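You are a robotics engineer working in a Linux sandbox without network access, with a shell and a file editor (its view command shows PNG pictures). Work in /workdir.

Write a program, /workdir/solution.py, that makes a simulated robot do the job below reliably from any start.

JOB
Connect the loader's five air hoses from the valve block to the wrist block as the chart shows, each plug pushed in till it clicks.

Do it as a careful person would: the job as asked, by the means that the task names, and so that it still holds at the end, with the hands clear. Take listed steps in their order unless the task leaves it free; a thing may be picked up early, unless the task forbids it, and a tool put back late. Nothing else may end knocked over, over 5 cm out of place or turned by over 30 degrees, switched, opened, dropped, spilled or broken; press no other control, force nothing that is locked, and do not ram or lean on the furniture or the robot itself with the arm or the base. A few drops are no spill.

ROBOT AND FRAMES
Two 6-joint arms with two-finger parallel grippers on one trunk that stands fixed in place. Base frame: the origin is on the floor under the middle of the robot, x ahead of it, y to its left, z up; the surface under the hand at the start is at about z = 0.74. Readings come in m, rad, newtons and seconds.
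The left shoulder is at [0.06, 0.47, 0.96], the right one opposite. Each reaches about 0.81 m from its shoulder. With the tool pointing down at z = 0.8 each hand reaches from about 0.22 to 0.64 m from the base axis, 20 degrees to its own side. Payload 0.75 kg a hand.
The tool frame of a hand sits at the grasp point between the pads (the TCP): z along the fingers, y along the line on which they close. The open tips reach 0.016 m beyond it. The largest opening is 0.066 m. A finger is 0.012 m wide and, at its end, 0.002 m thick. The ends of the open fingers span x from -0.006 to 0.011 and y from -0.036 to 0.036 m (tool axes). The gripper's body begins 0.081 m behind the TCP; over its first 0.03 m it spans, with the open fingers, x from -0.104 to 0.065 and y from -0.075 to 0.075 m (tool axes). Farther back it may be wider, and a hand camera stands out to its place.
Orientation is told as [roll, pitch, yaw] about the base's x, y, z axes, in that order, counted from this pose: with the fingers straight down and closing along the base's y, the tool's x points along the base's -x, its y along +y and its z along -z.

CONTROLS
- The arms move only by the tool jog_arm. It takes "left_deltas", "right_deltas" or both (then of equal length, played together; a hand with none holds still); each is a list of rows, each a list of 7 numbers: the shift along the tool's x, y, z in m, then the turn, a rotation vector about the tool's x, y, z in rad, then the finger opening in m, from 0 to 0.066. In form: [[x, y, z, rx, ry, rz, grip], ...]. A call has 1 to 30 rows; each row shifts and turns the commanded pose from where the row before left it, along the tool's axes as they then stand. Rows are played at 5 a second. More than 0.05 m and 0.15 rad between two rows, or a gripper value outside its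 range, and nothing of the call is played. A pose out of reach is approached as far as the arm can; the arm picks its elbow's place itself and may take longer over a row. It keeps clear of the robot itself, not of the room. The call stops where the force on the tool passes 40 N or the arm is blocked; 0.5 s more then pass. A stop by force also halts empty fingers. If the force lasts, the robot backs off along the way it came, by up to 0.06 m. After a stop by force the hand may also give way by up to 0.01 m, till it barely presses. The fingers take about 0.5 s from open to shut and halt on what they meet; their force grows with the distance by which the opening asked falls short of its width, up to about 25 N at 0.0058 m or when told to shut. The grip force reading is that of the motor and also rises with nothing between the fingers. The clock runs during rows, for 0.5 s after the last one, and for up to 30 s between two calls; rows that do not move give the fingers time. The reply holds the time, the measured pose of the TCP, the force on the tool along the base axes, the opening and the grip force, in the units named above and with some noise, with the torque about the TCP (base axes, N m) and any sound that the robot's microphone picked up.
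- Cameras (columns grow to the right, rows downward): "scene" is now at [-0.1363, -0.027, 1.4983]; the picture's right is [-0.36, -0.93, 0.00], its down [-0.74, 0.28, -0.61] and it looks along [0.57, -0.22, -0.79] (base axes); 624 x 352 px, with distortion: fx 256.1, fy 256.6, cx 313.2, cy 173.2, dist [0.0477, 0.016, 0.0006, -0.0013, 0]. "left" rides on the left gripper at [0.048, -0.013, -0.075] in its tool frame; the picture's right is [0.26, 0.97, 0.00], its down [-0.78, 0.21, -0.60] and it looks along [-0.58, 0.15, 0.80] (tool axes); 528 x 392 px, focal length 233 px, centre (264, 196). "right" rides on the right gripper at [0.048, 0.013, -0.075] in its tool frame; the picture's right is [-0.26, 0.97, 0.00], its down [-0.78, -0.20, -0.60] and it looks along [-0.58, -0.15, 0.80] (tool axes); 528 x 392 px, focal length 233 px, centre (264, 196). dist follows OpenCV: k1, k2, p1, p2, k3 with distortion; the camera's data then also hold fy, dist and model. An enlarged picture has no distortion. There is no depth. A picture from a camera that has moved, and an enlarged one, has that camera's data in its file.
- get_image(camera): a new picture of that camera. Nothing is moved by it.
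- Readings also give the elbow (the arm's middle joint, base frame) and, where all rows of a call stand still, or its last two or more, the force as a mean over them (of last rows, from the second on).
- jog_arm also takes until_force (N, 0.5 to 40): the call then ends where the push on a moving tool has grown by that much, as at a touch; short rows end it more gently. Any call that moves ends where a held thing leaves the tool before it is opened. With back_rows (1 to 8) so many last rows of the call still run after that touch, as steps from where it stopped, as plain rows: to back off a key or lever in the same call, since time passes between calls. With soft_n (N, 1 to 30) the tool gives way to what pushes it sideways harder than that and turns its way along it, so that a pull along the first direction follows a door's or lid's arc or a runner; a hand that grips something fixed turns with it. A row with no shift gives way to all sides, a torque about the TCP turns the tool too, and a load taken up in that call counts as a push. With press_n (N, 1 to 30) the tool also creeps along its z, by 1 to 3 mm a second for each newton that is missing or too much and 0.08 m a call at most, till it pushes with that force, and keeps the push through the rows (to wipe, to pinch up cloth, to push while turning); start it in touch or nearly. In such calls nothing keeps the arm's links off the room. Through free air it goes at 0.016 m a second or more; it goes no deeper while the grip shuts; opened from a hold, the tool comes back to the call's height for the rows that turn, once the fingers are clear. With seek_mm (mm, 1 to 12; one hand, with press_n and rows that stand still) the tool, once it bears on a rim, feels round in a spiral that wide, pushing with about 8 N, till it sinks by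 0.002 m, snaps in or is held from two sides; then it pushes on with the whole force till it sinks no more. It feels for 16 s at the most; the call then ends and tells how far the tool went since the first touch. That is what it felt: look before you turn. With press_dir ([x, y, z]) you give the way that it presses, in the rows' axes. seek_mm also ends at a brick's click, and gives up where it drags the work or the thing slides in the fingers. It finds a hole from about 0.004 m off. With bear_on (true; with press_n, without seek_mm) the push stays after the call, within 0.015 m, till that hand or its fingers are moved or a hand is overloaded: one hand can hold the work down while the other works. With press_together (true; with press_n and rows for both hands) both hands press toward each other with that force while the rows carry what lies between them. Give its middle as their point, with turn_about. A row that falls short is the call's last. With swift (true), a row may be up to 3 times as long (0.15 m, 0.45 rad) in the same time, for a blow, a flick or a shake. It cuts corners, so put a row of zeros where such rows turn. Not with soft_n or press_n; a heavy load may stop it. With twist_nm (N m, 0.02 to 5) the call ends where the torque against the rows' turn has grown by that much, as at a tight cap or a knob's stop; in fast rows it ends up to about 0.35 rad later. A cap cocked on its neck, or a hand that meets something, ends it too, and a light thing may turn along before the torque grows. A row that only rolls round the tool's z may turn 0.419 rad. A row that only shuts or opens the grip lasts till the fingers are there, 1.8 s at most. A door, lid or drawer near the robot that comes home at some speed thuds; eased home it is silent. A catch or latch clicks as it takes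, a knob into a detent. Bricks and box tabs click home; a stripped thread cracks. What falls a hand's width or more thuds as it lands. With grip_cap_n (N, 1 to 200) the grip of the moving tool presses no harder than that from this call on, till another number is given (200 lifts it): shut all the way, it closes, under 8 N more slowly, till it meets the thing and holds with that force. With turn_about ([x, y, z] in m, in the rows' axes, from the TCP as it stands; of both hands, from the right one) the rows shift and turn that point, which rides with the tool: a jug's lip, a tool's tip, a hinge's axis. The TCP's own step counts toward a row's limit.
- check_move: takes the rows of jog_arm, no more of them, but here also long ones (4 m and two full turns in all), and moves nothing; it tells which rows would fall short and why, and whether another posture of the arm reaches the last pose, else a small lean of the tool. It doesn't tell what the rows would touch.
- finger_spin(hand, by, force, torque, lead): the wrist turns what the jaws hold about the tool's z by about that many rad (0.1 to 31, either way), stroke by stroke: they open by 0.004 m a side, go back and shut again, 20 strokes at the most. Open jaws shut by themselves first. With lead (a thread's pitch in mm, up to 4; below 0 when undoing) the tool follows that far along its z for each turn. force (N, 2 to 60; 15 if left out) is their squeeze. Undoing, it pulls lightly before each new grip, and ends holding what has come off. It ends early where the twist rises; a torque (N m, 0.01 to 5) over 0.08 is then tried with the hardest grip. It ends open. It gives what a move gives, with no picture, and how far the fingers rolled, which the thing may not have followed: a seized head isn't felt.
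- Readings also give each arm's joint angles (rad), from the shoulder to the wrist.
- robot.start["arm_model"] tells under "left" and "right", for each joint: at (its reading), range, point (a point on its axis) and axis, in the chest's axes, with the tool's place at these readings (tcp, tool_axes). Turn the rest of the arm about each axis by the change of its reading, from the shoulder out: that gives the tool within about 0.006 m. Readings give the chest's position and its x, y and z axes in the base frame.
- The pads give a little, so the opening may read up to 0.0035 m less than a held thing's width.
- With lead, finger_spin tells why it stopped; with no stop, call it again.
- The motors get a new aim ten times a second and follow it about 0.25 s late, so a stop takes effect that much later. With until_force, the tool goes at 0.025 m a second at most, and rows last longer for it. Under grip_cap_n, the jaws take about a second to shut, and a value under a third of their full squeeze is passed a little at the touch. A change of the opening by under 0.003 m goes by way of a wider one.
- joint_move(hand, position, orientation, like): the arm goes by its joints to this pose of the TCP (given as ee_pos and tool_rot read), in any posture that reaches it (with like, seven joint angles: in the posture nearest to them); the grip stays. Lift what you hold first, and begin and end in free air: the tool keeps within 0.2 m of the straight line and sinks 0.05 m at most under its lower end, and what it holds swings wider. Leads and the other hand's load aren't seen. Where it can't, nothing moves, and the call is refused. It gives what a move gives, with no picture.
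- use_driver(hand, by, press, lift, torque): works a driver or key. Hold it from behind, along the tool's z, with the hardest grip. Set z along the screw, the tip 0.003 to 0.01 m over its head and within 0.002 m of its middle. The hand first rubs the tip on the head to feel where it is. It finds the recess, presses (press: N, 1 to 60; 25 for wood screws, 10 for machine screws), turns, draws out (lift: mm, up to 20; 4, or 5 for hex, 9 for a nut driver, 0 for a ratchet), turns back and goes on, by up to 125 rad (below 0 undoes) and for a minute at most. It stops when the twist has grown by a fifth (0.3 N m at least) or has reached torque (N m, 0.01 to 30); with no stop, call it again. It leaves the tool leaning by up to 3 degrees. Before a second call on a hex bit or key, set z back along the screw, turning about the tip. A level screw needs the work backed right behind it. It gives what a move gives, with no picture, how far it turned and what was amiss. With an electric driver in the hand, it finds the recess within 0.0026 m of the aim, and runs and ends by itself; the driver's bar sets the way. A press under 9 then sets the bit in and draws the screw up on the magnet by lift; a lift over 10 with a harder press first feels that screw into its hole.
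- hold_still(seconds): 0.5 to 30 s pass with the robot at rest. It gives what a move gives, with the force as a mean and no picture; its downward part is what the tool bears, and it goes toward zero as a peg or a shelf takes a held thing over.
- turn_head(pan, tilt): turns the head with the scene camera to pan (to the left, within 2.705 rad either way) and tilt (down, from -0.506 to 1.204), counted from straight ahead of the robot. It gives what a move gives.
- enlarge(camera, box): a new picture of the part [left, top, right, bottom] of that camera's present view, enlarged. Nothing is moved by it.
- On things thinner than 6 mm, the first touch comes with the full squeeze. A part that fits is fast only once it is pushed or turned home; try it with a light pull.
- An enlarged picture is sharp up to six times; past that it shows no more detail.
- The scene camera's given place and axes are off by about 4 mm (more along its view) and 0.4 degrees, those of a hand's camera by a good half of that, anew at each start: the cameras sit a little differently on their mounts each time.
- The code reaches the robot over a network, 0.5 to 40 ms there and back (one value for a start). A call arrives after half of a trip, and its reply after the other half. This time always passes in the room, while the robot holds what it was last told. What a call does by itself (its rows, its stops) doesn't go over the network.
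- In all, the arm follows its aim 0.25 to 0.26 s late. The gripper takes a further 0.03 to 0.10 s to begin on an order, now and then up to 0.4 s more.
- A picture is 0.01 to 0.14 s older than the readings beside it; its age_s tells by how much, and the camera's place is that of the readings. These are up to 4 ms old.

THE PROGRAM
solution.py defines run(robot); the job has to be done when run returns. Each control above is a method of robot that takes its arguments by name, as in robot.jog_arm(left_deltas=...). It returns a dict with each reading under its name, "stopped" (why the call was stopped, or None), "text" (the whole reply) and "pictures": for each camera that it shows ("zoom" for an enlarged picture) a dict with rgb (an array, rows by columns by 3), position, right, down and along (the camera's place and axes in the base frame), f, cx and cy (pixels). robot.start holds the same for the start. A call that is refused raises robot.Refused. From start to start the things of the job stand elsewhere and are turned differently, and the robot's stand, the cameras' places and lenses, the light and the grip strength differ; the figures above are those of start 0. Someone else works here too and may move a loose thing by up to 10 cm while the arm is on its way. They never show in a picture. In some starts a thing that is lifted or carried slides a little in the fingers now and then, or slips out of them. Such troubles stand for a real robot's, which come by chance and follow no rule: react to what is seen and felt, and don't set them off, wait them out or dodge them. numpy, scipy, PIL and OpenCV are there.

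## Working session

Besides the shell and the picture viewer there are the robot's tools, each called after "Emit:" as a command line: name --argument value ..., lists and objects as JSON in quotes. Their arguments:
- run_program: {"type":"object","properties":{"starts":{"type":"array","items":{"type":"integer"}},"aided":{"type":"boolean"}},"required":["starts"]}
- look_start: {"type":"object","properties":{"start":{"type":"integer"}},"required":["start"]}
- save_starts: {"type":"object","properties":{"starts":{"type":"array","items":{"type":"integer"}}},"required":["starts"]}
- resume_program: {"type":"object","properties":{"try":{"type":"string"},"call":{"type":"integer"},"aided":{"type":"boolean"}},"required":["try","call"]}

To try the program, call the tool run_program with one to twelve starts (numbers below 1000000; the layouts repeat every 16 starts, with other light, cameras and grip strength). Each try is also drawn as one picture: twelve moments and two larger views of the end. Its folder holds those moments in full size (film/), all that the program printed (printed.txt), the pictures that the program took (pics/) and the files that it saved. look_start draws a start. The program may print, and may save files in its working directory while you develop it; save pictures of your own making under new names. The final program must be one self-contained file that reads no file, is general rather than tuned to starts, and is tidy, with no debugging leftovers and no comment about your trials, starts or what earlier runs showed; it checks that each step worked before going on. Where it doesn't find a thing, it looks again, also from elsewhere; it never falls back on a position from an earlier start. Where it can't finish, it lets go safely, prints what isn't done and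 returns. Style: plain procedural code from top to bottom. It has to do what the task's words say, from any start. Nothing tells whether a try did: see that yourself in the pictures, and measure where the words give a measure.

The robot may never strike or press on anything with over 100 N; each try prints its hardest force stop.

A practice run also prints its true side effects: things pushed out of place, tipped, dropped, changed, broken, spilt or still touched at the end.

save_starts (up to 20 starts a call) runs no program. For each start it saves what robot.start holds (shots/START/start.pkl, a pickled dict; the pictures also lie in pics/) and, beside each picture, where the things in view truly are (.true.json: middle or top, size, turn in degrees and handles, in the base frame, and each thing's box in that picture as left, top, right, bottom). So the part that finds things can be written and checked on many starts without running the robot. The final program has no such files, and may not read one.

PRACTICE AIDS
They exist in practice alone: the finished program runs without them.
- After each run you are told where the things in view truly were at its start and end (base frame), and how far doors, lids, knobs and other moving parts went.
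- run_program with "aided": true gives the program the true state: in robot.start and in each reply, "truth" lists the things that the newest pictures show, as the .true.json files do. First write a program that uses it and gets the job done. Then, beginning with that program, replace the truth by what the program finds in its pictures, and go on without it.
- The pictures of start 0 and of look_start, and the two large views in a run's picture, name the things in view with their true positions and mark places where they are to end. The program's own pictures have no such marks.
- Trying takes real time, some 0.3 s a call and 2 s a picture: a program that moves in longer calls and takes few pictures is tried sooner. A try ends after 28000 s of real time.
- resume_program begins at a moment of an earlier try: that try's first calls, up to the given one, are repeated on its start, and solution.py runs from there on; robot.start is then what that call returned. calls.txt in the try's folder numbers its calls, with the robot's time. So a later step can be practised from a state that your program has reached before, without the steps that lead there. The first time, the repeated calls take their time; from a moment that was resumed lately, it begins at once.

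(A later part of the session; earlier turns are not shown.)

```bash
cd /workdir; ls; wc -l src/*.py solution.py; ls runs | tail -20
```

```text
build.py
dev
pics
runs
shots
solution.py
src
start0
tmp
    39 src/devhead.py
   336 src/p1_vision.py
   213 src/p2_plugs.py
   241 src/p3_motion.py
   629 src/p4_job.py
  1459 solution.py
  2917 total
018_start9
019_start0
020_start0
021_start0
022_start1
022_start2
022_start3
022_start4
023_start0
023_start10
023_start11
023_start12
023_start13
023_start14
023_start15
023_start5
023_start6
023_start7
023_start8
023_start9
```

```bash
cd /workdir; cat src/p3_motion.py
```

```text
# ---------------------------------------------------------------- the hands

def new_hand(robot, name):
    """All that is kept about one hand; error is how far it truly is from its reading, as a shift and a turn."""
    model = robot.start['arm_model'][name]
    joints = {key: np.array(model[key], float)[JOINTS] for key in ('at', 'range', 'point', 'axis')}
    u, _, v = np.linalg.svd(np.array(model['tool_axes']).T)
    hand = {'robot': robot, 'name': name, 'reply': robot.start, 'error': np.zeros(6), 'grip': WIDE_OPEN, 'middle': None,
            'depths': [], 'clicked': False, 'joints': joints, 'tool': (np.array(model['tcp']), u @ v)}
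    position, frame = tool_pose(hand)
    view = robot.start['pictures'][name]
    hand['camera'] = {**view, 'position': frame.T @ (view['position'] - position),
                      **{axis: frame.T @ view[axis] for axis in ('right', 'down', 'along')}}
    return hand


def reading(hand, name):
    return np.array(hand['reply'][hand['name'] + '_' + name])


def tool_pose(hand):
    """Where the TCP and the tool's frame truly are, as far as is known."""
    frame = Rotation.from_euler('xyz', reading(hand, 'tool_rot')).as_matrix() @ TOOL_DOWN
    return reading(hand, 'ee_pos') + hand['error'][:3], rotation(hand['error'][3:]) @ frame


def tool_frame(axis, pitch, roll):
    """The tool over a plug with this axis: its fingers lean toward the nose by pitch, then it rolls about the axis."""
    return frame_along(axis, roll) @ rotation([0, -pitch, 0]) @ TOOL_DOWN


def arm_pose(hand, angles):
    """The TCP, the tool's frame, the Jacobian and the joints' places at these angles."""
    joints, start = hand['joints'], hand['robot'].start
    turn, offset = np.array(start['chest axes']).T, np.array(start['chest position'])
    axes, points = [], []
    for axis, point, angle in zip(joints['axis'], joints['point'], angles - joints['at']):
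        axes.append(turn @ axis)
        points.append(turn @ point + offset)
        turn = turn @ rotation(axis * angle)
        offset = points[-1] - turn @ point
    tcp = turn @ hand['tool'][0] + offset
    return tcp, turn @ hand['tool'][1], np.c_[np.cross(axes, tcp - points), axes].T, np.array(points)


def strain(hand, position, frame):
    """How awkward a pose is for the arm: 0 with room to spare, infinite if it is out of reach."""
    position, frame = position - hand['error'][:3], rotation(-hand['error'][3:]) @ frame
    angles = hand['joints']['at'].copy()
    tcp, _, _, points = arm_pose(hand, angles)
    stretch = np.linalg.norm(position - frame[:, 2] * np.linalg.norm(tcp - points[4]) - points[1])
    if stretch > FULL_STRETCH:
        return np.inf
    for _ in range(25):
        tcp, tool, jacobian, _ = arm_pose(hand, angles)
        miss = np.r_[position - tcp, rotation_vector(frame @ tool.T)]
        if np.abs(miss).max() < 1e-3:
            break
        step = np.linalg.solve(jacobian.T @ jacobian + 1e-5 * np.eye(6), jacobian.T @ miss)
        angles += step * min(1, 0.35 / np.abs(step).max())
    low, high = hand['joints']['range'].T
    if np.abs(miss).max() > 1e-3 or np.any(angles < low + 0.1) or np.any(angles > high - 0.1) or angles[4] < 0.25:
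        return np.inf
    return ramp(stretch, FULL_STRETCH - 0.04, FULL_STRETCH) ** 2 + ramp(angles[4], 0.7, 0.25) ** 2


def rows_for(frame, travel, turn, grip, step):
    """Rows that shift a tool with this frame by travel and turn it by turn, both along the base axes."""
    count = int(max(1, np.ceil(np.linalg.norm(travel) / step), np.ceil(np.linalg.norm(turn) / (0.1 + step))))
    return [np.r_[(rotation(turn * k / count) @ frame).T @ travel / count, frame.T @ turn / count, grip].tolist()
            for k in range(count)]


def shift(hand, travel, turn=np.zeros(3), step=0.03, rest=0):
    """Move the hand's command by a travel and a turn; False if the arm was stopped or fell short."""
    unturn, reached = rotation(-hand['error'][3:]), True
    rows = rows_for(unturn @ tool_pose(hand)[1], travel, unturn @ turn, hand['grip'], step)
    rows += [[0, 0, 0, 0, 0, 0, hand['grip']]] * rest
    for first in range(0, len(rows), 30):
        hand['reply'] = hand['robot'].jog_arm(**{hand['name'] + '_deltas': rows[first:first + 30]})
        hand['clicked'] |= any(sound in str(hand['reply'].get('heard')) for sound in ('snap', 'click'))
        reached &= 'out of reach' not in hand['reply']['text']
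        note_stop(hand)
        if hand['reply']['stopped']:
            return False
    return reached


def move(hand, position, frame, step=0.03):
    """Go to a pose; where the arm falls short on the way, go on for a bit without turning and try again."""
    for _ in range(5):
        now, turned = tool_pose(hand)
        if shift(hand, position - now, rotation_vector(frame @ turned.T), step) or hand['reply']['stopped']:
            return
        rest = position - tool_pose(hand)[0]
        if np.linalg.norm(rest) < 0.025:
            return
        shift(hand, 0.4 * rest * [1, 1, 0], step=step)


def glide(hand, position, frame, axis):
    """A slow step along an axis toward a pose, taking out most of the hand's offset from that line."""
    now, turned = tool_pose(hand)
    miss = position - now
    return shift(hand, 0.7 * miss + 0.3 * axis * (miss @ axis), 0.7 * rotation_vector(frame @ turned.T), 0.004)


def set_grip(hand, opening):
    hand['grip'] = opening
    shift(hand, np.zeros(3), rest=2)


def holds_plug(hand):
    return hand['grip'] == 0 and 0.011 < reading(hand, 'opening') < 0.019


def in_reach(hand, poses):
    """Whether the robot itself finds that the hand can go through these poses."""
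    rows, unturn, (now, turned) = [], rotation(-hand['error'][3:]), tool_pose(hand)
    for position, frame in poses:
        rows += rows_for(unturn @ turned, position - now, unturn @ rotation_vector(frame @ turned.T), hand['grip'], 4)
        now, turned = position, frame
    text = hand['robot'].check_move(**{hand['name'] + '_deltas': rows})['text']
    note('check', hand['name'], text[:200])
    return 'every row is in reach' in text


def park(hand):
    """Take the empty hand up and to its own side, out of the scene camera's view of the table."""
    goal = np.array([0.30, 0.44 if hand['name'] == 'left' else -0.46, 1.02])
    position, frame = tool_pose(hand)
    if position[2] < 0.87:
        shift(hand, UP * (0.89 - position[2]))
    for _ in range(3):
        if np.linalg.norm(tool_pose(hand)[0] - goal) > 0.025:
            move(hand, goal, TOOL_DOWN, 0.04)


# ---------------------------------------------------------------- looking

def zoom(robot, camera, view, point, angle):
    """An enlarged picture around a point, reaching about an angle to either side; view tells where the camera is."""
    size = np.array(view['rgb'].shape[1::-1])
    half = size / 2 * min(1, 2 * angle * view['f'] / size[0])
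    middle = np.clip(project(view, point), half, size - half)
    return robot.enlarge(camera=camera, box=np.r_[middle - half, middle + half].astype(int).tolist())['pictures']['zoom']


def hand_view(hand, point=None, angle=None):
    """The hand camera's picture with the hand's error put right: all of it, or enlarged around a point."""
    position, frame = tool_pose(hand)
    if point is None:
        view = hand['robot'].get_image(camera=hand['name'])['pictures'][hand['name']]
    else:
        view = zoom(hand['robot'], hand['name'], hand['camera'], frame.T @ (point - position), angle)
    view = corrected(view, hand['error'], reading(hand, 'ee_pos'))
    if point is None and mat_colour(view) is not None:
        hand['mat'] = mat_colour(view)
    return view


def update_error(hand, blocks):
    """Measure the hand's error anew against the blocks; False if they didn't show well enough."""
    change = locate_hand(hand_view(hand), blocks, tool_pose(hand)[0])
    if change is not None:
        turn = rotation_vector(rotation(change[3:]) @ rotation(hand['error'][3:]))
        hand['error'] = np.r_[hand['error'][:3] + change[:3], turn]
    note('error', hand['name'], hand['error'][:3] * 1e3, np.degrees(hand['error'][3:]))
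    return change is not None


def survey(robot):
    """Find both blocks and read the chart, turning the head elsewhere if need be; None if that fails."""
    for pan, tilt in ((-0.08, 0.85), (0.1, 0.8), (-0.3, 0.8)):
        robot.turn_head(pan=pan, tilt=tilt)
        scene = robot.get_image(camera='scene')['pictures']['scene']
        ahead = np.array([0.55, 0.9 * np.sin(pan), 0.8])
        wide = zoom(robot, 'scene', scene, ahead, 0.45)
        blocks = [measure_block(zoom(robot, 'scene', scene, centre + 0.01, 0.2), centre, yaw)
                  for _, centre, yaw in find_port_rows(wide, ahead)]
        mat = mat_colour(wide)
        if mat is None or len(blocks) < 2 or None in blocks:
            continue
        behind = (blocks[0]['centre'] + blocks[1]['centre']) / 2 + 0.22 * blocks[0]['frame'][:, 0] + 0.09 * UP
        for aside, angle in ((0, 0.3), (0.12, 0.3), (-0.12, 0.3), (0, 0.5)):
            middle = behind + aside * blocks[0]['frame'][:, 1]
            chart = read_chart(zoom(robot, 'scene', scene, middle, angle), mat, blocks, middle)
            if chart:
                return {'scene': scene, 'mat': mat, 'blocks': blocks, 'chart': chart, 'seated': set(), 'home': {}}
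    return None


def calibrate(hand, block, blocks):
    """Show the hand its block, from one place after another, till its error is known."""
    ahead, left, _ = block['frame'].T
    for back, aside, height, pitch in ((0.065, 0, 0.085, 0.45), (0.08, 0.03, 0.11, 0.35), (0.08, -0.03, 0.09, 0.55)):
        move(hand, block['centre'] - back * ahead + aside * left + height * UP, tool_frame(ahead, pitch, 0), 0.04)
        if update_error(hand, blocks):
            return True
    return False


def plugs_in(maps, cell):
    """The plugs of unfinished hoses that lie in front of the blocks."""
    block = cell['blocks'][0]
    colours = [colour for colour in COLOURS if not {(colour, 0), (colour, 1)} <= cell['seated']]
    return [plug for colour in colours for plug in find_plugs(maps, colour)
            if (plug['centre'] - block['centre']) @ block['frame'][:, 0] < 0]


def plugs_from_head(robot, cell):
    valve, wrist = [block['centre'] * [1, 1, 0] + [-0.16, 0, LYING_Z] for block in cell['blocks']]
    views = [zoom(robot, 'scene', cell['scene'], point, 0.31) for point in (valve + [0, 0.03, 0], wrist - [0, 0.08, 0])]
    cell['table'] = table_maps(views, cell['mat'], (valve + wrist) / 2 - [0.01, 0.02, 0], (0.38, 0.9))
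    return plugs_in(cell['table'], cell)


def plugs_from_hand(hand, cell, aside):
    """Look straight down beside the robot's deck, which hides the table's near edge from the head."""
    side = HANDS.index(hand['name'])
    position = np.array([0.27, cell['blocks'][side]['centre'][1] + (1 - 2 * side) * aside, 0.98])
    move(hand, position, tool_frame(np.array([1.0, 0, 0]), -0.1, 0), 0.04)
    return plugs_in(table_maps([hand_view(hand)], hand['mat'], position + [0.05, 0, 0], (0.4, 0.56)), cell)


def plugs_in_ports(robot, cell):
    """For each end whose port shows a plug of the right colour, how far that plug stands out."""
    outs = {}
    for side, block in enumerate(cell['blocks']):
        ahead, left, _ = block['frame'].T
        view = zoom(robot, 'scene', cell['scene'], block['centre'] - 0.01 * ahead, 0.2)
        for colour in COLOURS:
            mouth = mouth_of(cell, (colour, side))
            strip = colour_maps(rectify(view, mouth + 0.004 * left, -left, -ahead, 9, 50, 0.001), cell['mat'])
            body, ferrule = strip[colour][6:21].mean(), strip['brass'][20:, 3:6].mean()
            if body > 0.5 and ferrule > 0.08:
                outs[colour, side] = standing_out(view, block, mouth)
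    note('ports', ' '.join(f'{c[0]}{s} {1e3 * out:.1f}' for (c, s), out in outs.items()))
    return outs
```

```bash
cd /workdir; sed -n 1,420p src/p4_job.py
```

```text
# ---------------------------------------------------------------- planning

def gripper_points(opening):
    """Points on the outside of the fingers, of the rail and of the camera, in the tool's frame."""
    points = [(x * (0.006 + 0.28 * up), y * (opening / 2 + 0.002 + 0.4 * up), FINGER_TIP - up)
              for up in np.arange(0, 0.08, 0.008) for x in (-1, 0, 1) for y in (-1, 1)]
    points += [(x, y, -0.079) for x in (-0.025, 0.025) for y in np.linspace(-0.08, 0.08, 9)]
    return np.array(points + [(x, y, -0.078) for x in (-0.104, 0.07) for y in (-0.035, 0, 0.035)])


def clearance(cell, position, frame):
    """How far the gripper stays from the blocks and from the plugs that are seated in them."""
    points, gaps = position + gripper_points(0.026) @ frame.T, []
    for side, block in enumerate(cell['blocks']):
        x, y, z = ((points - block['centre']) @ block['frame']).T
        for front, half_width, top in ((0, 0.114, BLOCK_TOP), (-0.005, 0.136, TABLE_Z + 0.007 - PORT_Z)):
            gaps.append(np.max([front - x, np.abs(y) - half_width, z - top], 0).min())
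        for port in [cell['chart'][colour][side] for colour, end in cell['seated'] if end == side]:
            gaps.append(np.linalg.norm([np.minimum(x + 0.036, 0), y - (2 - port) * PORT_PITCH, z], axis=0).min() - 0.009)
    return min(gaps)


def grasp_pose(hand, plug, pitch, roll):
    """The tool's pose with its fingertips on the table, either side of a lying plug."""
    axis = unit(plug['frame'][:, 0] * [1, 1, 0])
    frame = tool_frame(axis, pitch, roll)
    tips = plug['centre'] - 0.0015 * axis - (hand['middle'] or 0) * frame[:, 1] - 0.003 * frame_along(axis, roll)[:, 2]
    return tips - FINGER_TIP * frame[:, 2], frame


def plan_insertion(hand, cell, end, pitch):
    """The least awkward roll of the hand at an end's port, as (cost, roll); the cost is infinite if none will do."""
    ahead, mouth, options = cell['blocks'][end[1]]['frame'][:, 0], mouth_of(cell, end), [(np.inf, 0)]
    for roll in np.radians(range(-40, 41, 8)):
        frame = tool_frame(ahead, pitch, roll)
        position = mouth - HEX_HALF * ahead - frame @ USUAL_HOLD
        room = clearance(cell, position, frame)
        if room > 0.003:
            cost = 4 * roll ** 2 + 2 * ramp(room, 0.007, 0.003)
            options.append((cost + max(strain(hand, position + lead * ahead, frame) for lead in (-0.045, 0.015)), roll))
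    return min(options)


def plan_grasps(hand, cell, plug):
    """The ways in which a hand can take a plug, best first, as (cost, pitch, roll)."""
    options = []
    for pitch in PITCHES:
        for roll in np.radians(range(-32, 33, 8)):
            position, frame = grasp_pose(hand, plug, pitch, roll)
            room = clearance(cell, position, frame)
            if room > 0.002:
                cost = 8 * roll ** 2 + 2 * abs(pitch - PITCHES[0]) + 3 * ramp(room, 0.012, 0.002)
                options.append((cost + strain(hand, position, frame), pitch, roll))
    return sorted(option for option in options if option[0] < np.inf)


def approach(position, frame):
    """The poses on the way down to a grasp."""
    hover = position - HOVER * frame[:, 2]
    return [(np.r_[hover[:2], 0.89], frame), (hover, frame), (position, frame)]


def can_grasp(hand, position, frame):
    """Whether the robot finds a grasp in reach, with some room to spare toward the table and its own body."""
    return in_reach(hand, approach(position + 0.006 * frame[:, 2] - [0.005, 0, 0], frame))


def plan_job(hands, cell, plug, end):
    """The hand, pitch and roll with which a plug is best taken; None if no hand can take it.

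    A hand that can't reach the port comes last: it only brings the plug to where the other one can take over.
    """
    options = []
    for k, hand in enumerate(hands):
        grasps = plan_grasps(hand, cell, plug)
        insertions = {pitch: plan_insertion(hand, cell, end, pitch)[0] for pitch in {grasp[1] for grasp in grasps}}
        options += [(cost + min(insertions[pitch], 8) + 0.5 * (hand['name'] != HANDS[end[1]]), k, pitch, roll)
                    for cost, pitch, roll in grasps]
    for cost, k, pitch, roll in sorted(options)[:25]:
        if can_grasp(hands[k], *grasp_pose(hands[k], plug, pitch, roll)):
            note('plan', end, hands[k]['name'], 'pitch', np.degrees(pitch), 'roll', np.degrees(roll), 'cost', cost)
            return hands[k], pitch, roll
    return None


def assign_ends(cell, plugs):
    """The lying plugs by the end (colour, block) that each is to be: the one more to the left goes to the valves."""
    ends = {}
    for plug in reversed(plugs):
        sides = [side for side in (0, 1) if (plug['colour'], side) not in cell['seated']]
        twins = [other for other in plugs if other['colour'] == plug['colour'] and other is not plug]
        leftward = plug['centre'][1] - twins[0]['centre'][1] if twins else plug['frame'][1, 0]
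        ends[plug['colour'], sides[0] if leftward > 0 else sides[-1]] = plug
    return ends


def lying_place(cell, plug, seated, end):
    """Where an end's plug lies with these ends seated: it is drawn along if the hose's other end goes far."""
    other = end[0], 1 - end[1]
    excess = np.linalg.norm(plug['centre'] - mouth_of(cell, other)) - 0.9 * HOSE_LENGTH
    return plug['centre'] - max(excess, 0) * (other in seated - cell['seated']) * plug['frame'][:, 0]


def hose_end(cell, plugs, seated, end):
    """Where a hose leaves an end's plug, and how it sets out; a hidden plug is put where its hose last shows."""
    colour, side = end
    if end in seated:
        ahead = cell['blocks'][side]['frame'][:, 0]
        return mouth_of(cell, end) + (FERRULE_END - HEX_HALF) * ahead, -ahead - 0.3 * UP
    if end in plugs:
        axis = plugs[end]['frame'][:, 0]
        return lying_place(cell, plugs[end], seated, end) + FERRULE_END * axis, -0.5 * axis
    other = colour, 1 - side
    anchor = plugs[other]['centre'] if other in plugs else mouth_of(cell, other)
    points = np.vstack([find_hose(cell['table'], colour)[0], anchor])
    return points[np.linalg.norm(points - anchor, axis=1).argmax()], np.zeros(3)


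def hose_curve(cell, plugs, seated, colour):
    """Points along the course that a hose is likely to take with these ends seated."""
    (start, out), (finish, back) = [hose_end(cell, plugs, seated, (colour, side)) for side in (0, 1)]
    t = np.linspace(0, 1, 60)[:, None]
    for bulge in np.arange(0.04, 0.3, 0.01):
        curve = ((1 - t) ** 3 * start + 3 * (1 - t) ** 2 * t * (start + bulge * out)
                 + 3 * (1 - t) * t ** 2 * (finish + bulge * back) + t ** 3 * finish)
        if np.linalg.norm(np.diff(curve, axis=0), axis=1).sum() > HOSE_LENGTH:
            break
    return curve


def covering_risks(cell, plugs):
    """For each plug, the risk of meeting plugs under other hoses if it goes first and the rest in their best order."""
    cases = [(end, drawn) for end in plugs for drawn in (False, True)]
    places = np.array([lying_place(cell, plugs[end], ENDS if drawn else set(), end) for end, drawn in cases])
    risks = {}
    for colour in COLOURS:
        foreign = np.array([end[0] != colour for end, _ in cases])
        risks[colour, ()] = foreign * ramp(values_at(cell['table'], (colour, 'gap'), places)[:, 0], 0.02, 0.011)
        for sides in ((0,), (1,), (0, 1)):
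            if all((colour, side) in plugs for side in sides):
                curve = hose_curve(cell, plugs, cell['seated'] | {(colour, side) for side in sides}, colour)
                gaps = np.linalg.norm((curve - places[:, None])[..., :2], axis=2).min(1)
                risks[colour, sides] = foreign * 0.6 * np.exp(-(gaps / 0.03) ** 2)
    least, totals = {frozenset(plugs): 0}, {}
    for count in reversed(range(len(plugs))):
        for taken in map(frozenset, combinations(plugs, count)):
            risk = sum(risks[colour, tuple(side for side in (0, 1) if (colour, side) in taken)] for colour in COLOURS)
            totals = {end: risk[cases.index((end, (end[0], 1 - end[1]) in taken))] + least[taken | {end}]
                      for end in plugs.keys() - taken}
            least[taken] = min(totals.values())
    return totals


# ---------------------------------------------------------------- taking a plug

def close_maps(hand, point):
    """The hand camera's view of the table around a point, and its colour maps."""
    view = hand_view(hand, point, 0.55)
    mat = mat_colour(view)
    return view, table_maps([view], hand['mat'] if mat is None else mat, point, (0.16, 0.16))


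def landing_rooms(maps, plug):
    """For each landing (a shift along the plug, with its opening), how clear of other hoses the fingers come down."""
    heading, rooms = np.arctan2(plug['frame'][1, 0], plug['frame'][0, 0]), {}
    for along, opening in LANDINGS.items():
        tips = 1000 * along + np.array([-10, -5, 0, 5, 10]), (500 * opening + 2) * np.array([-1, -0.5, 0.5, 1])
        rooms[along] = min(values_at(maps, (other, 'gap'), plug['centre'], heading, *tips).min()
                           for other in COLOURS if other != plug['colour'])
    note('rooms', np.array(list(rooms.values())) * 1e3)
    return rooms


def look_closely(hand, plug):
    """The plug as the hand's camera now finds it, with the room at each landing; None if it is no longer there."""
    view, maps = close_maps(hand, plug['centre'])
    near = [found for found in find_plugs(maps, plug['colour'])
            if np.linalg.norm((found['centre'] - plug['centre'])[:2]) < 0.03][:1]
    guesses = near + [plug] * ('rooms' in plug)
    if not guesses:
        return None
    score, centre, frame = fit_plug(view, [(guess['centre'], guess['frame'][:, 0]) for guess in guesses])
    note('close', score, (centre - plug['centre']) * 1e3, (centre - guesses[0]['centre']) * 1e3, frame[:, 0], [found['score'] for found in near])
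    if score < 0.4 and not near:
        return None
    seen = {**guesses[-1], 'centre': centre, 'frame': frame} if score >= 0.4 else guesses[-1]
    return seen if 'rooms' in seen else {**seen, 'rooms': landing_rooms(maps, near[0])}


def measure_hold(hand, view):
    """Find how the plug sits in the fingers; False if it doesn't show there."""
    position, frame = tool_pose(hand)
    centre, axis = position + frame @ hand['held'][0], frame @ hand['held'][1]
    score, centre_now, plug = fit_plug(view, [(centre, axis)])
    if score < 0.52:
        slid = [(centre + along * axis, rotation(tip * frame[:, 1]) @ axis)
                for along in (-0.008, 0, 0.008) for tip in (-0.2, 0, 0.2)]
        score, centre_now, plug = fit_plug(view, slid)
    note('hold', score, frame.T @ (centre_now - position) * 1e3, frame.T @ plug[:, 0], reading(hand, 'opening'))
    if score > 0.45:
        hand['held'] = frame.T @ (centre_now - position), frame.T @ plug[:, 0]
    return score > 0.45


def held_view(hand):
    position, frame = tool_pose(hand)
    return hand_view(hand, position + frame @ (hand['held'][0] + 0.008 * hand['held'][1]), 0.38)


def touch_down(hand, position, frame):
    """Go along the fingers toward a pose and on till they stop on something; gives how far the command overshot."""
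    down, stalls = frame[:, 2], 0
    depth = (tool_pose(hand)[0] - position) @ down
    for _ in range(16):
        aim = np.clip(-0.009, depth + 0.003, depth + 0.008)
        going, before = glide(hand, position + aim * down, frame, down), depth
        depth = (tool_pose(hand)[0] - position) @ down
        stalls = stalls + 1 if depth - before < 0.001 else 0
        note('  touch', frame.T @ (tool_pose(hand)[0] - position) * 1e3, reading(hand, 'force'))
        if not going or stalls == 6 or (stalls and reading(hand, 'force')[2] > 6):
            break
    return 0.003 * stalls * going


def part_hoses(hand, cell, plug, pitch, roll):
    """Set the fingertips down where other hoses leave room, spread them and draw them along to either side of the plug."""
    position, frame = grasp_pose(hand, plug, pitch, roll)
    axis, down = unit(plug['frame'][:, 0] * [1, 1, 0]), frame[:, 2]
    options = [along for along in LANDINGS if along == 0 or clearance(cell, position + along * axis, frame) > 0.004
               and strain(hand, position + along * axis, frame) < np.inf]
    along = max(options, key=lambda along: min(plug['rooms'][along], 0.004) - 0.03 * abs(along))
    note('part', along)
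    hand['grip'] = LANDINGS[along]
    move(hand, position + along * axis - 0.04 * down, frame, 0.01)
    overshoot = touch_down(hand, position + along * axis, frame)
    height = (position + along * axis - tool_pose(hand)[0]) @ down + 0.002
    set_grip(hand, 0.036)
    shift(hand, -(overshoot + 0.002) * down, step=0.005)
    for rest in np.linspace(along, 0, 2 + round(abs(along) / 0.01))[1:]:
        glide(hand, position + rest * axis - height * down, frame, axis)
        note('  draw', frame.T @ (tool_pose(hand)[0] - position) * 1e3, reading(hand, 'force'))


def pick_up(hand, cell, plug, end, pitch, roll):
    """Take a plug from the table and lift it; False if it isn't seen to sit in the fingers after that."""
    hand['grip'] = 0.036
    for pose in approach(*grasp_pose(hand, plug, pitch, roll))[:2]:
        move(hand, *pose, 0.04)
    plug = look_closely(hand, plug)
    plan = plug and plan_job([hand], cell, plug, end)
    if not plan:
        return False
    position, frame = grasp_pose(hand, plug, *plan[1:])
    if plug['rooms'][0] < 0.003:
        part_hoses(hand, cell, plug, *plan[1:])
    else:
        move(hand, position - 0.025 * frame[:, 2], frame, 0.01)
    plug = look_closely(hand, plug)
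    if not plug:
        let_go(hand)
        return False
    position, frame = grasp_pose(hand, plug, *plan[1:])
    hand['grip'] = 0.027 if hand['middle'] is None else 0.023
    touch_down(hand, position, frame)
    set_grip(hand, 0)
    position, turned = tool_pose(hand)
    hand['held'] = turned.T @ (plug['centre'] - position), turned.T @ unit(plug['frame'][:, 0] * [1, 1, 0])
    note('gripped', reading(hand, 'opening'), reading(hand, 'grip_force'), hand['held'][0] * 1e3)
    if holds_plug(hand):
        shift(hand, -0.03 * frame[:, 2], step=0.008)
    if not (holds_plug(hand) and measure_hold(hand, held_view(hand))):
        return False
    hand['middle'] = hand['held'][0][1]
    hand['depths'].append(hand['held'][0][2])
    return True


def let_go(hand, opening=0.026):
    set_grip(hand, opening)
    shift(hand, -0.05 * tool_pose(hand)[1][:, 2], step=0.012)


# ---------------------------------------------------------------- freeing a plug by its hose

def places_around(point, reach):
    steps = np.arange(-reach, reach + 0.001, 0.01)
    return np.r_[point[:2], LYING_Z] + np.stack(np.meshgrid(steps, steps, 0), -1).reshape(-1, 3)


def room_at(cell, colour, places):
    """How far places on the table lie from the hoses of other colours and from the work area's edges, up to 0.04."""
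    valve, wrist = [block['centre'] for block in cell['blocks']]
    x, y, _ = places.T
    gaps = [values_at(cell['table'], (other, 'gap'), places)[:, 0] for other in COLOURS if other != colour]
    return np.minimum(np.min([*gaps, x - 0.23, valve[0] - 0.05 - x, valve[1] + 0.15 - y, y - wrist[1] + 0.15], 0), 0.04)


def open_place(cell, colour, spot, plug, anchor):
    """Where to take a spot of a hose so that its plug, trailing behind, comes to lie in the open; None if nowhere."""
    goals = places_around(spot, 0.1)
    length, distances = np.linalg.norm(plug - spot), np.linalg.norm(plug - goals, axis=1)[:, None] + 1e-6
    trailing = goals + (plug - goals) * np.minimum(length / distances, 1)
    room = np.min([room_at(cell, colour, trailing), room_at(cell, colour, goals) + 0.025,
                   np.linalg.norm(trailing - plug, axis=1)], 0)
    slack = max(np.linalg.norm(spot - anchor), HOSE_LENGTH - 0.03 - 1.2 * length) - np.linalg.norm(goals - anchor, axis=1)
    score = np.where(slack >= 0, room - 0.05 * np.linalg.norm(goals - spot, axis=1), -1)
    note('open place', spot, goals[score.argmax()], 'room', room[score.argmax()], 'plug', plug, 'anchor', anchor)
    return goals[score.argmax()] if score.max() > 0 else None


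def hose_pose(hand, spot, heading):
    """The tool's pose with its fingertips on the table, either side of a hose."""
    frame = tool_frame(rotation(UP * heading)[:, 0], 0.17, 0)
    return spot - (hand['middle'] or 0) * frame[:, 1] - 0.005 * UP - FINGER_TIP * frame[:, 2], frame


def plan_pull(hands, cell, plugs, end, skip):
    """A hand, a free spot on the hose near an end's plug, the heading there and the way to pull it; None if none is."""
    plug, anchor = [hose_end(cell, plugs, cell['seated'], (end[0], side))[0] for side in (end[1], 1 - end[1])]
    spots, headings, gaps = find_hose(cell['table'], end[0])
    distances = np.linalg.norm(spots - plug, axis=1)
    tried = 0.02 * skip
    for k in np.argsort(distances):
        if gaps[k] < 0.011 or distances[k] < tried + 0.015 or np.linalg.norm(spots[k] - anchor) < 0.1:
            continue
        tried = distances[k]
        goal = open_place(cell, end[0], spots[k], plug, anchor)
        if goal is None:
            continue
        options = []
        for index, hand in enumerate(hands):
            for heading in (headings[k], headings[k] + np.pi):
                poses = [hose_pose(hand, place, heading) for place in (spots[k], goal)]
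                if min(clearance(cell, *pose) for pose in poses) > 0.005:
                    options.append((max(strain(hand, *pose) for pose in poses) + 0.5 * (index != end[1]), index, heading))
        for cost, index, heading in sorted(options):
            if cost < np.inf and all(can_grasp(hands[index], *hose_pose(hands[index], place, heading))
                                     for place in (spots[k], goal)):
                return hands[index], spots[k], heading, goal - spots[k]
    return None


def pull_hose(hand, colour, spot, heading, travel):
    """Pinch a hose at a spot and carry it over the others, so lightly that it slides if it snags."""
    hand['grip'] = 0.036
    for pose in approach(*hose_pose(hand, spot, heading))[:2]:
        move(hand, *pose, 0.04)
    for height in (0.025, 0.02):
        spots, headings, gaps = find_hose(close_maps(hand, spot)[1], colour)
        distances = np.linalg.norm(spots - spot, axis=1) + (gaps < 0.009)
        if distances.min(initial=1) > 0.025:
            return
        k = (distances - 0.5 * np.minimum(gaps, 0.02)).argmin()
        note('hose seen', (spots[k] - spot) * 1e3, np.degrees(headings[k] - heading), gaps[k])
        spot, heading = spots[k], heading + (headings[k] - heading + np.pi / 2) % np.pi - np.pi / 2
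        position, frame = hose_pose(hand, spot, heading)
        move(hand, position - height * frame[:, 2], frame, 0.01)
    hand['grip'] = 0.016
    touch_down(hand, position, frame)
    set_grip(hand, 0.001)
    note('pinched', reading(hand, 'opening'), reading(hand, 'grip_force'))
    if 0.002 < reading(hand, 'opening') < 0.008:
        set_grip(hand, 0.0048)
        for way in (0.055 * UP, travel, -0.035 * UP):
            shift(hand, way, step=0.008)
            note('pulled', reading(hand, 'opening'), reading(hand, 'grip_force'), reading(hand, 'force'))
    let_go(hand, 0.016)


# ---------------------------------------------------------------- plugging it in

def nose_pose(hand, tip, axis, roll):
    """The tool's pose that puts the held plug's nose at a point, along an axis."""
    centre, held_axis = hand['held']
    frame = frame_along(axis, roll) @ (TOOL_DOWN @ frame_along(held_axis * [-1, 1, -1])).T
    return tip - frame @ (centre + NOSE_TIP * held_axis), frame


def nose_offset(hand, block, mouth):
    """The held plug's nose from a port's mouth, in the block's frame."""
    position, frame = tool_pose(hand)
    return block['frame'].T @ (position + frame @ (hand['held'][0] + NOSE_TIP * hand['held'][1]) - mouth)


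def sight(hand, block, mouth):
    """Measure the plug and the port's ring in one picture, and take their offset up into the hand's error."""
    view = held_view(hand)
    if not holds_plug(hand) or not measure_hold(hand, view):
        return False
    ring = fit_ring(view, block, mouth)
    if ring is not None:
        hand['error'][:3] += mouth - ring
    note('sight', None if ring is None else (mouth - ring) * 1e3, 'nose', nose_offset(hand, block, mouth) * 1e3)
    return True


def yielding(hand, force):
    """How far the command must lie beyond the tool (travel, turn) for the soft joints to put this force on the plug."""
    jacobian = arm_pose(hand, reading(hand, 'joint angles')[JOINTS])[2]
    wrench = np.r_[force, np.cross(tool_pose(hand)[1] @ hand['held'][0], force)]
    return np.split(jacobian @ (jacobian.T @ wrench / JOINT_STIFFNESS), 2)


def push_home(hand, block, mouth, roll, lead):
    """Push the entered plug along its axis, harder step by step, till it clicks and once more; then ease off.

    The push is given up if the plug hasn't gone in by lead under a light one, or if the fingers slide along it.
    """
    ahead, force, limit = block['frame'][:, 0], 0, HARDEST_PUSH
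    entered = nose_offset(hand, block, mouth)
    start, before, gone = mouth + block['frame'] @ entered, -0.0015, 0
    while force < limit:
        now, turned = tool_pose(hand)
        position, frame = nose_pose(hand, start + gone * ahead, ahead, roll)
        travel, turn = yielding(hand, 2 * ahead)
        if not shift(hand, travel + (gone - before) * ahead + 0.5 * (position - now),
                     turn + 0.3 * rotation_vector(frame @ turned.T), 0.004, rest=1):
            return
```

```bash
cd /workdir; sed -n 420,640p src/p4_job.py; cat src/devhead.py; cat build.py
```

```text
            return
        force, before, gone = force + 2, gone, nose_offset(hand, block, mouth)[0] - entered[0]
        note('  push', force, nose_offset(hand, block, mouth) * 1e3, reading(hand, 'force'), reading(hand, 'opening'), hand['reply'].get('heard'))
        if hand['clicked']:
            limit = min(limit, force + 2)
        if (force == 8 and gone < lead) or entered[0] + gone > HOME_DEPTH + 0.006 or reading(hand, 'force') @ ahead < -32:
            break
    shift(hand, *yielding(hand, -force * ahead), 0.005)
    note('  eased', nose_offset(hand, block, mouth) * 1e3, reading(hand, 'force'))


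def holds_well(hand, cell, end, roll):
    """Whether the plug sits deep enough in the fingers, and so that they stay clear of the block when it is home."""
    ahead = cell['blocks'][end[1]]['frame'][:, 0]
    room = clearance(cell, *nose_pose(hand, mouth_of(cell, end) + HOME_DEPTH * ahead, ahead, roll))
    note('well', room * 1e3, hand['held'][0][2] * 1e3, np.array(hand['depths']) * 1e3)
    return room > 0.002 and hand['held'][0][2] < max(0.021, min(hand['depths'][:-1], default=0) + 0.005)


def plug_in(hand, cell, end):
    """Carry the held plug to an end's port and push it in till it clicks; False if it didn't."""
    block, mouth = cell['blocks'][end[1]], mouth_of(cell, end)
    ahead = block['frame'][:, 0]
    cost, roll = plan_insertion(hand, cell, end, np.arcsin(hand['held'][1][2]))
    note('insert', end, 'roll', np.degrees(roll), cost)
    if cost == np.inf or not holds_well(hand, cell, end, roll):
        return False
    above, frame = nose_pose(hand, mouth - 0.035 * ahead + 0.07 * UP, ahead, roll)
    start = tool_pose(hand)[0]
    shift(hand, np.r_[0.2 * (above - start)[:2], above[2] - start[2]], step=0.02)
    if holds_plug(hand):
        move(hand, above, frame, 0.025)
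    if not holds_plug(hand):
        return False
    update_error(hand, cell['blocks'])
    for higher in (0, 0, 0.0015, -0.0015):
        aim = mouth + higher * UP
        move(hand, *nose_pose(hand, aim - 0.036 * ahead, ahead, roll), 0.015)
        hand['clicked'] = False
        for depth in (-0.03, -0.023, -0.017, -0.012, -0.008, -0.005, -0.002, 0.001, 0.004, 0.006):
            glide(hand, *nose_pose(hand, aim + depth * ahead, ahead, roll), ahead)
            note('  glide', depth, nose_offset(hand, block, mouth) * 1e3, reading(hand, 'force'), hand['reply'].get('heard'))
            if depth in (-0.03, -0.012) and not (sight(hand, block, mouth) and holds_well(hand, cell, end, roll)):
                return False
        if nose_offset(hand, block, mouth)[0] > 0.002:
            push_home(hand, block, mouth, roll, 0.0015)
        if hand['clicked']:
            return True
        shift(hand, -0.025 * ahead, step=0.004)
    return False


def lay_down(hand, cell, end):
    """Set the held plug on a free part of the table, as near to its port as the hand gets."""
    shift(hand, UP * max(0, 0.86 - tool_pose(hand)[0][2]), step=0.02)
    mouth, anchor = mouth_of(cell, end), mouth_of(cell, (end[0], 1 - end[1]))
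    goals = places_around(mouth - [0.15, 0, 0], 0.25)
    score = (room_at(cell, end[0], goals) - 0.1 * np.linalg.norm(goals - mouth, axis=1)
             - np.maximum(np.linalg.norm(goals - anchor, axis=1) - 0.8 * HOSE_LENGTH, 0))
    axes = [rotation(UP * heading * (1 - 2 * end[1]))[:, 0] for heading in np.radians((45, 80, 10))]
    poses = (nose_pose(hand, goal + NOSE_TIP * axis, axis, 0) for goal in goals[np.argsort(-score)] for axis in axes)
    position, frame = next((pose for pose in poses if strain(hand, *pose) < 0.5 and clearance(cell, *pose) > 0.01),
                           tool_pose(hand))
    note('lay', position)
    for pose in approach(position, frame)[:2]:
        move(hand, *pose, 0.025)
    touch_down(hand, position, frame)


def press_again(hand, cell, end, out):
    """Take hold of a plug that stands out of its port and push it home."""
    block, mouth, pitch = cell['blocks'][end[1]], mouth_of(cell, end), PITCHES[0]
    ahead, roll = block['frame'][:, 0], plan_insertion(hand, cell, end, pitch)[1]
    centre = mouth - (HEX_HALF + out) * ahead
    hand['held'] = USUAL_HOLD + [0, hand['middle'] or 0, 0], np.array([-np.cos(pitch), 0, np.sin(pitch)])
    hand['grip'], hand['clicked'] = 0.032, False
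    position, frame = nose_pose(hand, centre + NOSE_TIP * ahead, ahead, roll)
    for pose in approach(position, frame)[:2]:
        move(hand, *pose, 0.04)
    update_error(hand, cell['blocks'])
    move(hand, position - 0.025 * frame[:, 2], frame, 0.01)
    score, seen, _ = fit_plug(hand_view(hand, centre, 0.5), [(centre, ahead)])
    note('again', end, score, (seen - centre) * 1e3)
    if score > 0.45:
        hand['error'][:3] += centre - seen
    for height in (0.016, 0.008, 0.003, 0):
        glide(hand, position - height * frame[:, 2], frame, frame[:, 2])
    set_grip(hand, 0)
    if holds_plug(hand) and sight(hand, block, mouth):
        push_home(hand, block, mouth, roll, -np.inf)
    let_go(hand)


# ---------------------------------------------------------------- the job

def choose_job(hands, cell, plugs, misses):
    """The free plug to take next, with its end and plan; None if there is none."""
    risks = covering_risks(cell, plugs) if plugs else {}
    ranks = {end: risks[end] - 0.5 * plug['centre'][0] - 0.05 * ((end[0], 1 - end[1]) in cell['seated'])
             + 0.3 * misses[end] for end, plug in plugs.items()}
    note('plugs', *[f"\n     {e} {plugs[e]['centre'][:2]} {np.degrees(np.arctan2(*plugs[e]['frame'][1::-1, 0])):.0f} risk {risks[e]:.2f}" for e in sorted(ranks, key=ranks.get)])
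    for end in sorted(ranks, key=ranks.get):
        plan = misses[end] < MOST_MISSES and plan_job(hands, cell, plugs[end], end)
        if plan:
            return plugs[end], end, plan
    return None


def search_near_edge(hands, cell, seen, misses):
    """Look with the hands for the plugs that the head didn't see; gives a job as choose_job does."""
    for aside in (0.03, 0.13):
        for side, hand in enumerate(hands):
            if any(end[1] == side and end not in seen and misses[end] < MOST_MISSES for end in ENDS - cell['seated']):
                plugs = assign_ends(cell, plugs_from_hand(hand, cell, aside))
                job = choose_job(hands, cell, plugs, misses)
                if not job or job[2][0] is not hand:
                    park(hand)
                if job:
                    return job
    return None


def free_a_plug(hands, cell, plugs, pulls):
    """Draw one of the remaining plugs into the open by its hose; gives its end, or None if there is no way to."""
    for end in sorted(ENDS - cell['seated'], key=lambda end: (pulls[end], end)):
        plan = plan_pull(hands, cell, plugs, end, pulls[end] % 3)
        pulls[end] += 1
        if plan:
            note('pull', end, plan[0]['name'], plan[1:])
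            pull_hose(plan[0], end[0], *plan[1:])
            park(plan[0])
            return end
    return None


def connect_end(hand, cell, plug, end, pitch, roll):
    """Take a plug to its port; False, with the plug on the table again, if it didn't click home."""
    seated = False
    try:
        seated = pick_up(hand, cell, plug, end, pitch, roll) and plug_in(hand, cell, end)
    finally:
        if holds_plug(hand) and not seated:
            lay_down(hand, cell, end)
        if hand['grip'] == 0:
            let_go(hand)
    return seated


def loose_plugs(robot, cell):
    """Note which ports are taken; gives how far each plug stands out that isn't where it was when it clicked."""
    outs = plugs_in_ports(robot, cell)
    cell['seated'] = set(outs)
    cell['home'] = {end: min(outs[end], 0.0015) if out is None else out for end, out in cell['home'].items() if end in outs}
    return {end: out for end, out in outs.items() if out > cell['home'].get(end, -np.inf) + 0.0009}


def connect_hoses(robot, hands, cell):
    """Plug in one end after another, looking anew before each, till the head's camera finds them all home."""
    misses, pulls, presses = Counter(), Counter(), Counter()
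    for _ in range(MOST_ROUNDS):
        note_state(hands, cell)
        loose = {end: out for end, out in loose_plugs(robot, cell).items() if presses[end] < 3}
        if loose:
            end = min(loose)
            hand = min(hands, key=lambda hand: plan_insertion(hand, cell, end, PITCHES[0]))
            press_again(hand, cell, end, loose[end])
            presses[end] += 1
            cell['home'][end] = None if hand['clicked'] else cell['home'].get(end, 0) + 0.0003
            park(hand)
            continue
        if cell['seated'] == ENDS:
            return
        plugs = assign_ends(cell, plugs_from_head(robot, cell))
        job = choose_job(hands, cell, plugs, misses) or search_near_edge(hands, cell, plugs, misses)
        if job:
            plug, end, (hand, pitch, roll) = job
            misses[end] += 1
            if connect_end(hand, cell, plug, end, pitch, roll):
                cell['home'][end] = None
                misses.clear()
            note('== after', end, 'seated' if end in cell['home'] else 'FAILED', hand['reply']['time'])
            park(hand)
        else:
            misses[free_a_plug(hands, cell, plugs, pulls)] = 0


def run(robot):
    hands = [new_hand(robot, name) for name in HANDS]
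    for hand in hands:
        park(hand)
    cell = survey(robot)
    if cell is None:
        print('No hose is connected: the blocks or the chart were not found.')
        return
    for hand, block in zip(hands, cell['blocks']):
        known = calibrate(hand, block, cell['blocks'])
        park(hand)
        if not known:
            print(f"No hose is connected: the {hand['name']} hand's camera didn't find its block.")
            return
    try:
        connect_hoses(robot, hands, cell)
    except robot.Refused as refusal:
        print(f'Stopped early, as the robot refused a call: {refusal}')
        for hand in hands:
            let_go(hand)
            park(hand)
    loose = loose_plugs(robot, cell)
    for colour, side in sorted(ENDS - cell['seated'] | loose.keys()):
        print(f'Not done: the {colour} hose is not plugged into the {BLOCK_NAMES[side]} block.')


# ---- dev only
import pickle as _pickle, time as _time, traceback as _tb
np.set_printoptions(precision=3, suppress=True, linewidth=200)
_LOG = []; _STATES = []; _NPIC = [0]
def note(*a):
    with open('notes.txt', 'a') as f:
        print(f'[{len(_LOG)}]', *[round(float(x), 4) if isinstance(x, (float, np.floating)) else x for x in a], file=f)
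def note_stop(hand):
    if hand['reply']['stopped'] or 'out of reach' in hand['reply']['text']: note('STOP', hand['name'], hand['reply']['stopped'], [l for l in hand['reply']['text'].split('\n') if 'reach' in l])
def note_state(hands, cell):
    _STATES.append(len(_LOG))
    _pickle.dump(([{k: v for k, v in h.items() if k != 'robot'} for h in hands], {k: v for k, v in cell.items() if k != 'table'}, None, hands[0]['robot'].start), open(f'state_{len(_LOG)}.pkl', 'wb'))
class _Spy:
    def __init__(s, robot): s._r = robot; s.start = robot.start; s.Refused = robot.Refused
    def __getattr__(s, name):
        def call(**k):
            r = getattr(s._r, name)(**k)
            _LOG.append((name, k, {a: b for a, b in r.items() if a != 'pictures'}))
            if r.get('pictures'):
                v = list(r['pictures'].values())[0]; cv2.imwrite(f'v{len(_LOG):04d}.png', v['rgb'][..., ::-1]); _LOG[-1][2]['view'] = {a: b for a, b in v.items() if a != 'rgb'}
            if r.get('heard'): note('HEARD', r['heard'])
            return r
        return call
_run = run
def run(robot):
    t = _time.time(); spy = _Spy(robot)
    try:
        if RESUME:
            hands, cell, failures, spy.start = _pickle.load(open(RESUME, 'rb'))
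            for h in hands: h['robot'] = spy; h['clicked'] = False
            cell.setdefault('home', dict.fromkeys(cell['seated']))
            connect_hoses(spy, hands, cell)
        else: _run(spy)
    except Exception: note(_tb.format_exc()); raise
    finally:
        _pickle.dump(_LOG, open('log.pkl', 'wb')); L = open('notes.txt').read()
        print('calls', len(_LOG), 'real', round(_time.time() - t), 'seated', L.count(' seated ') - L.count('] seated '), 'failed', L.count('FAILED'), 'stops', L.count('STOP'))
import sys,re
src=''.join(open(f'/workdir/src/{p}.py').read() for p in ('p1_vision','p2_plugs','p3_motion','p4_job'))
if len(sys.argv)>1 and sys.argv[1]=='final':
    src=''.join(l for l in src.splitlines(True) if not re.match(r'\s*note(_\w+)?\(',l))
else:
    src+=open('/workdir/src/devhead.py').read()+f"RESUME = {repr('/workdir/runs/'+sys.argv[1]) if len(sys.argv)>1 else None}\n"
compile(src,'solution.py','exec'); open('/workdir/solution.py','w').write(src)
```

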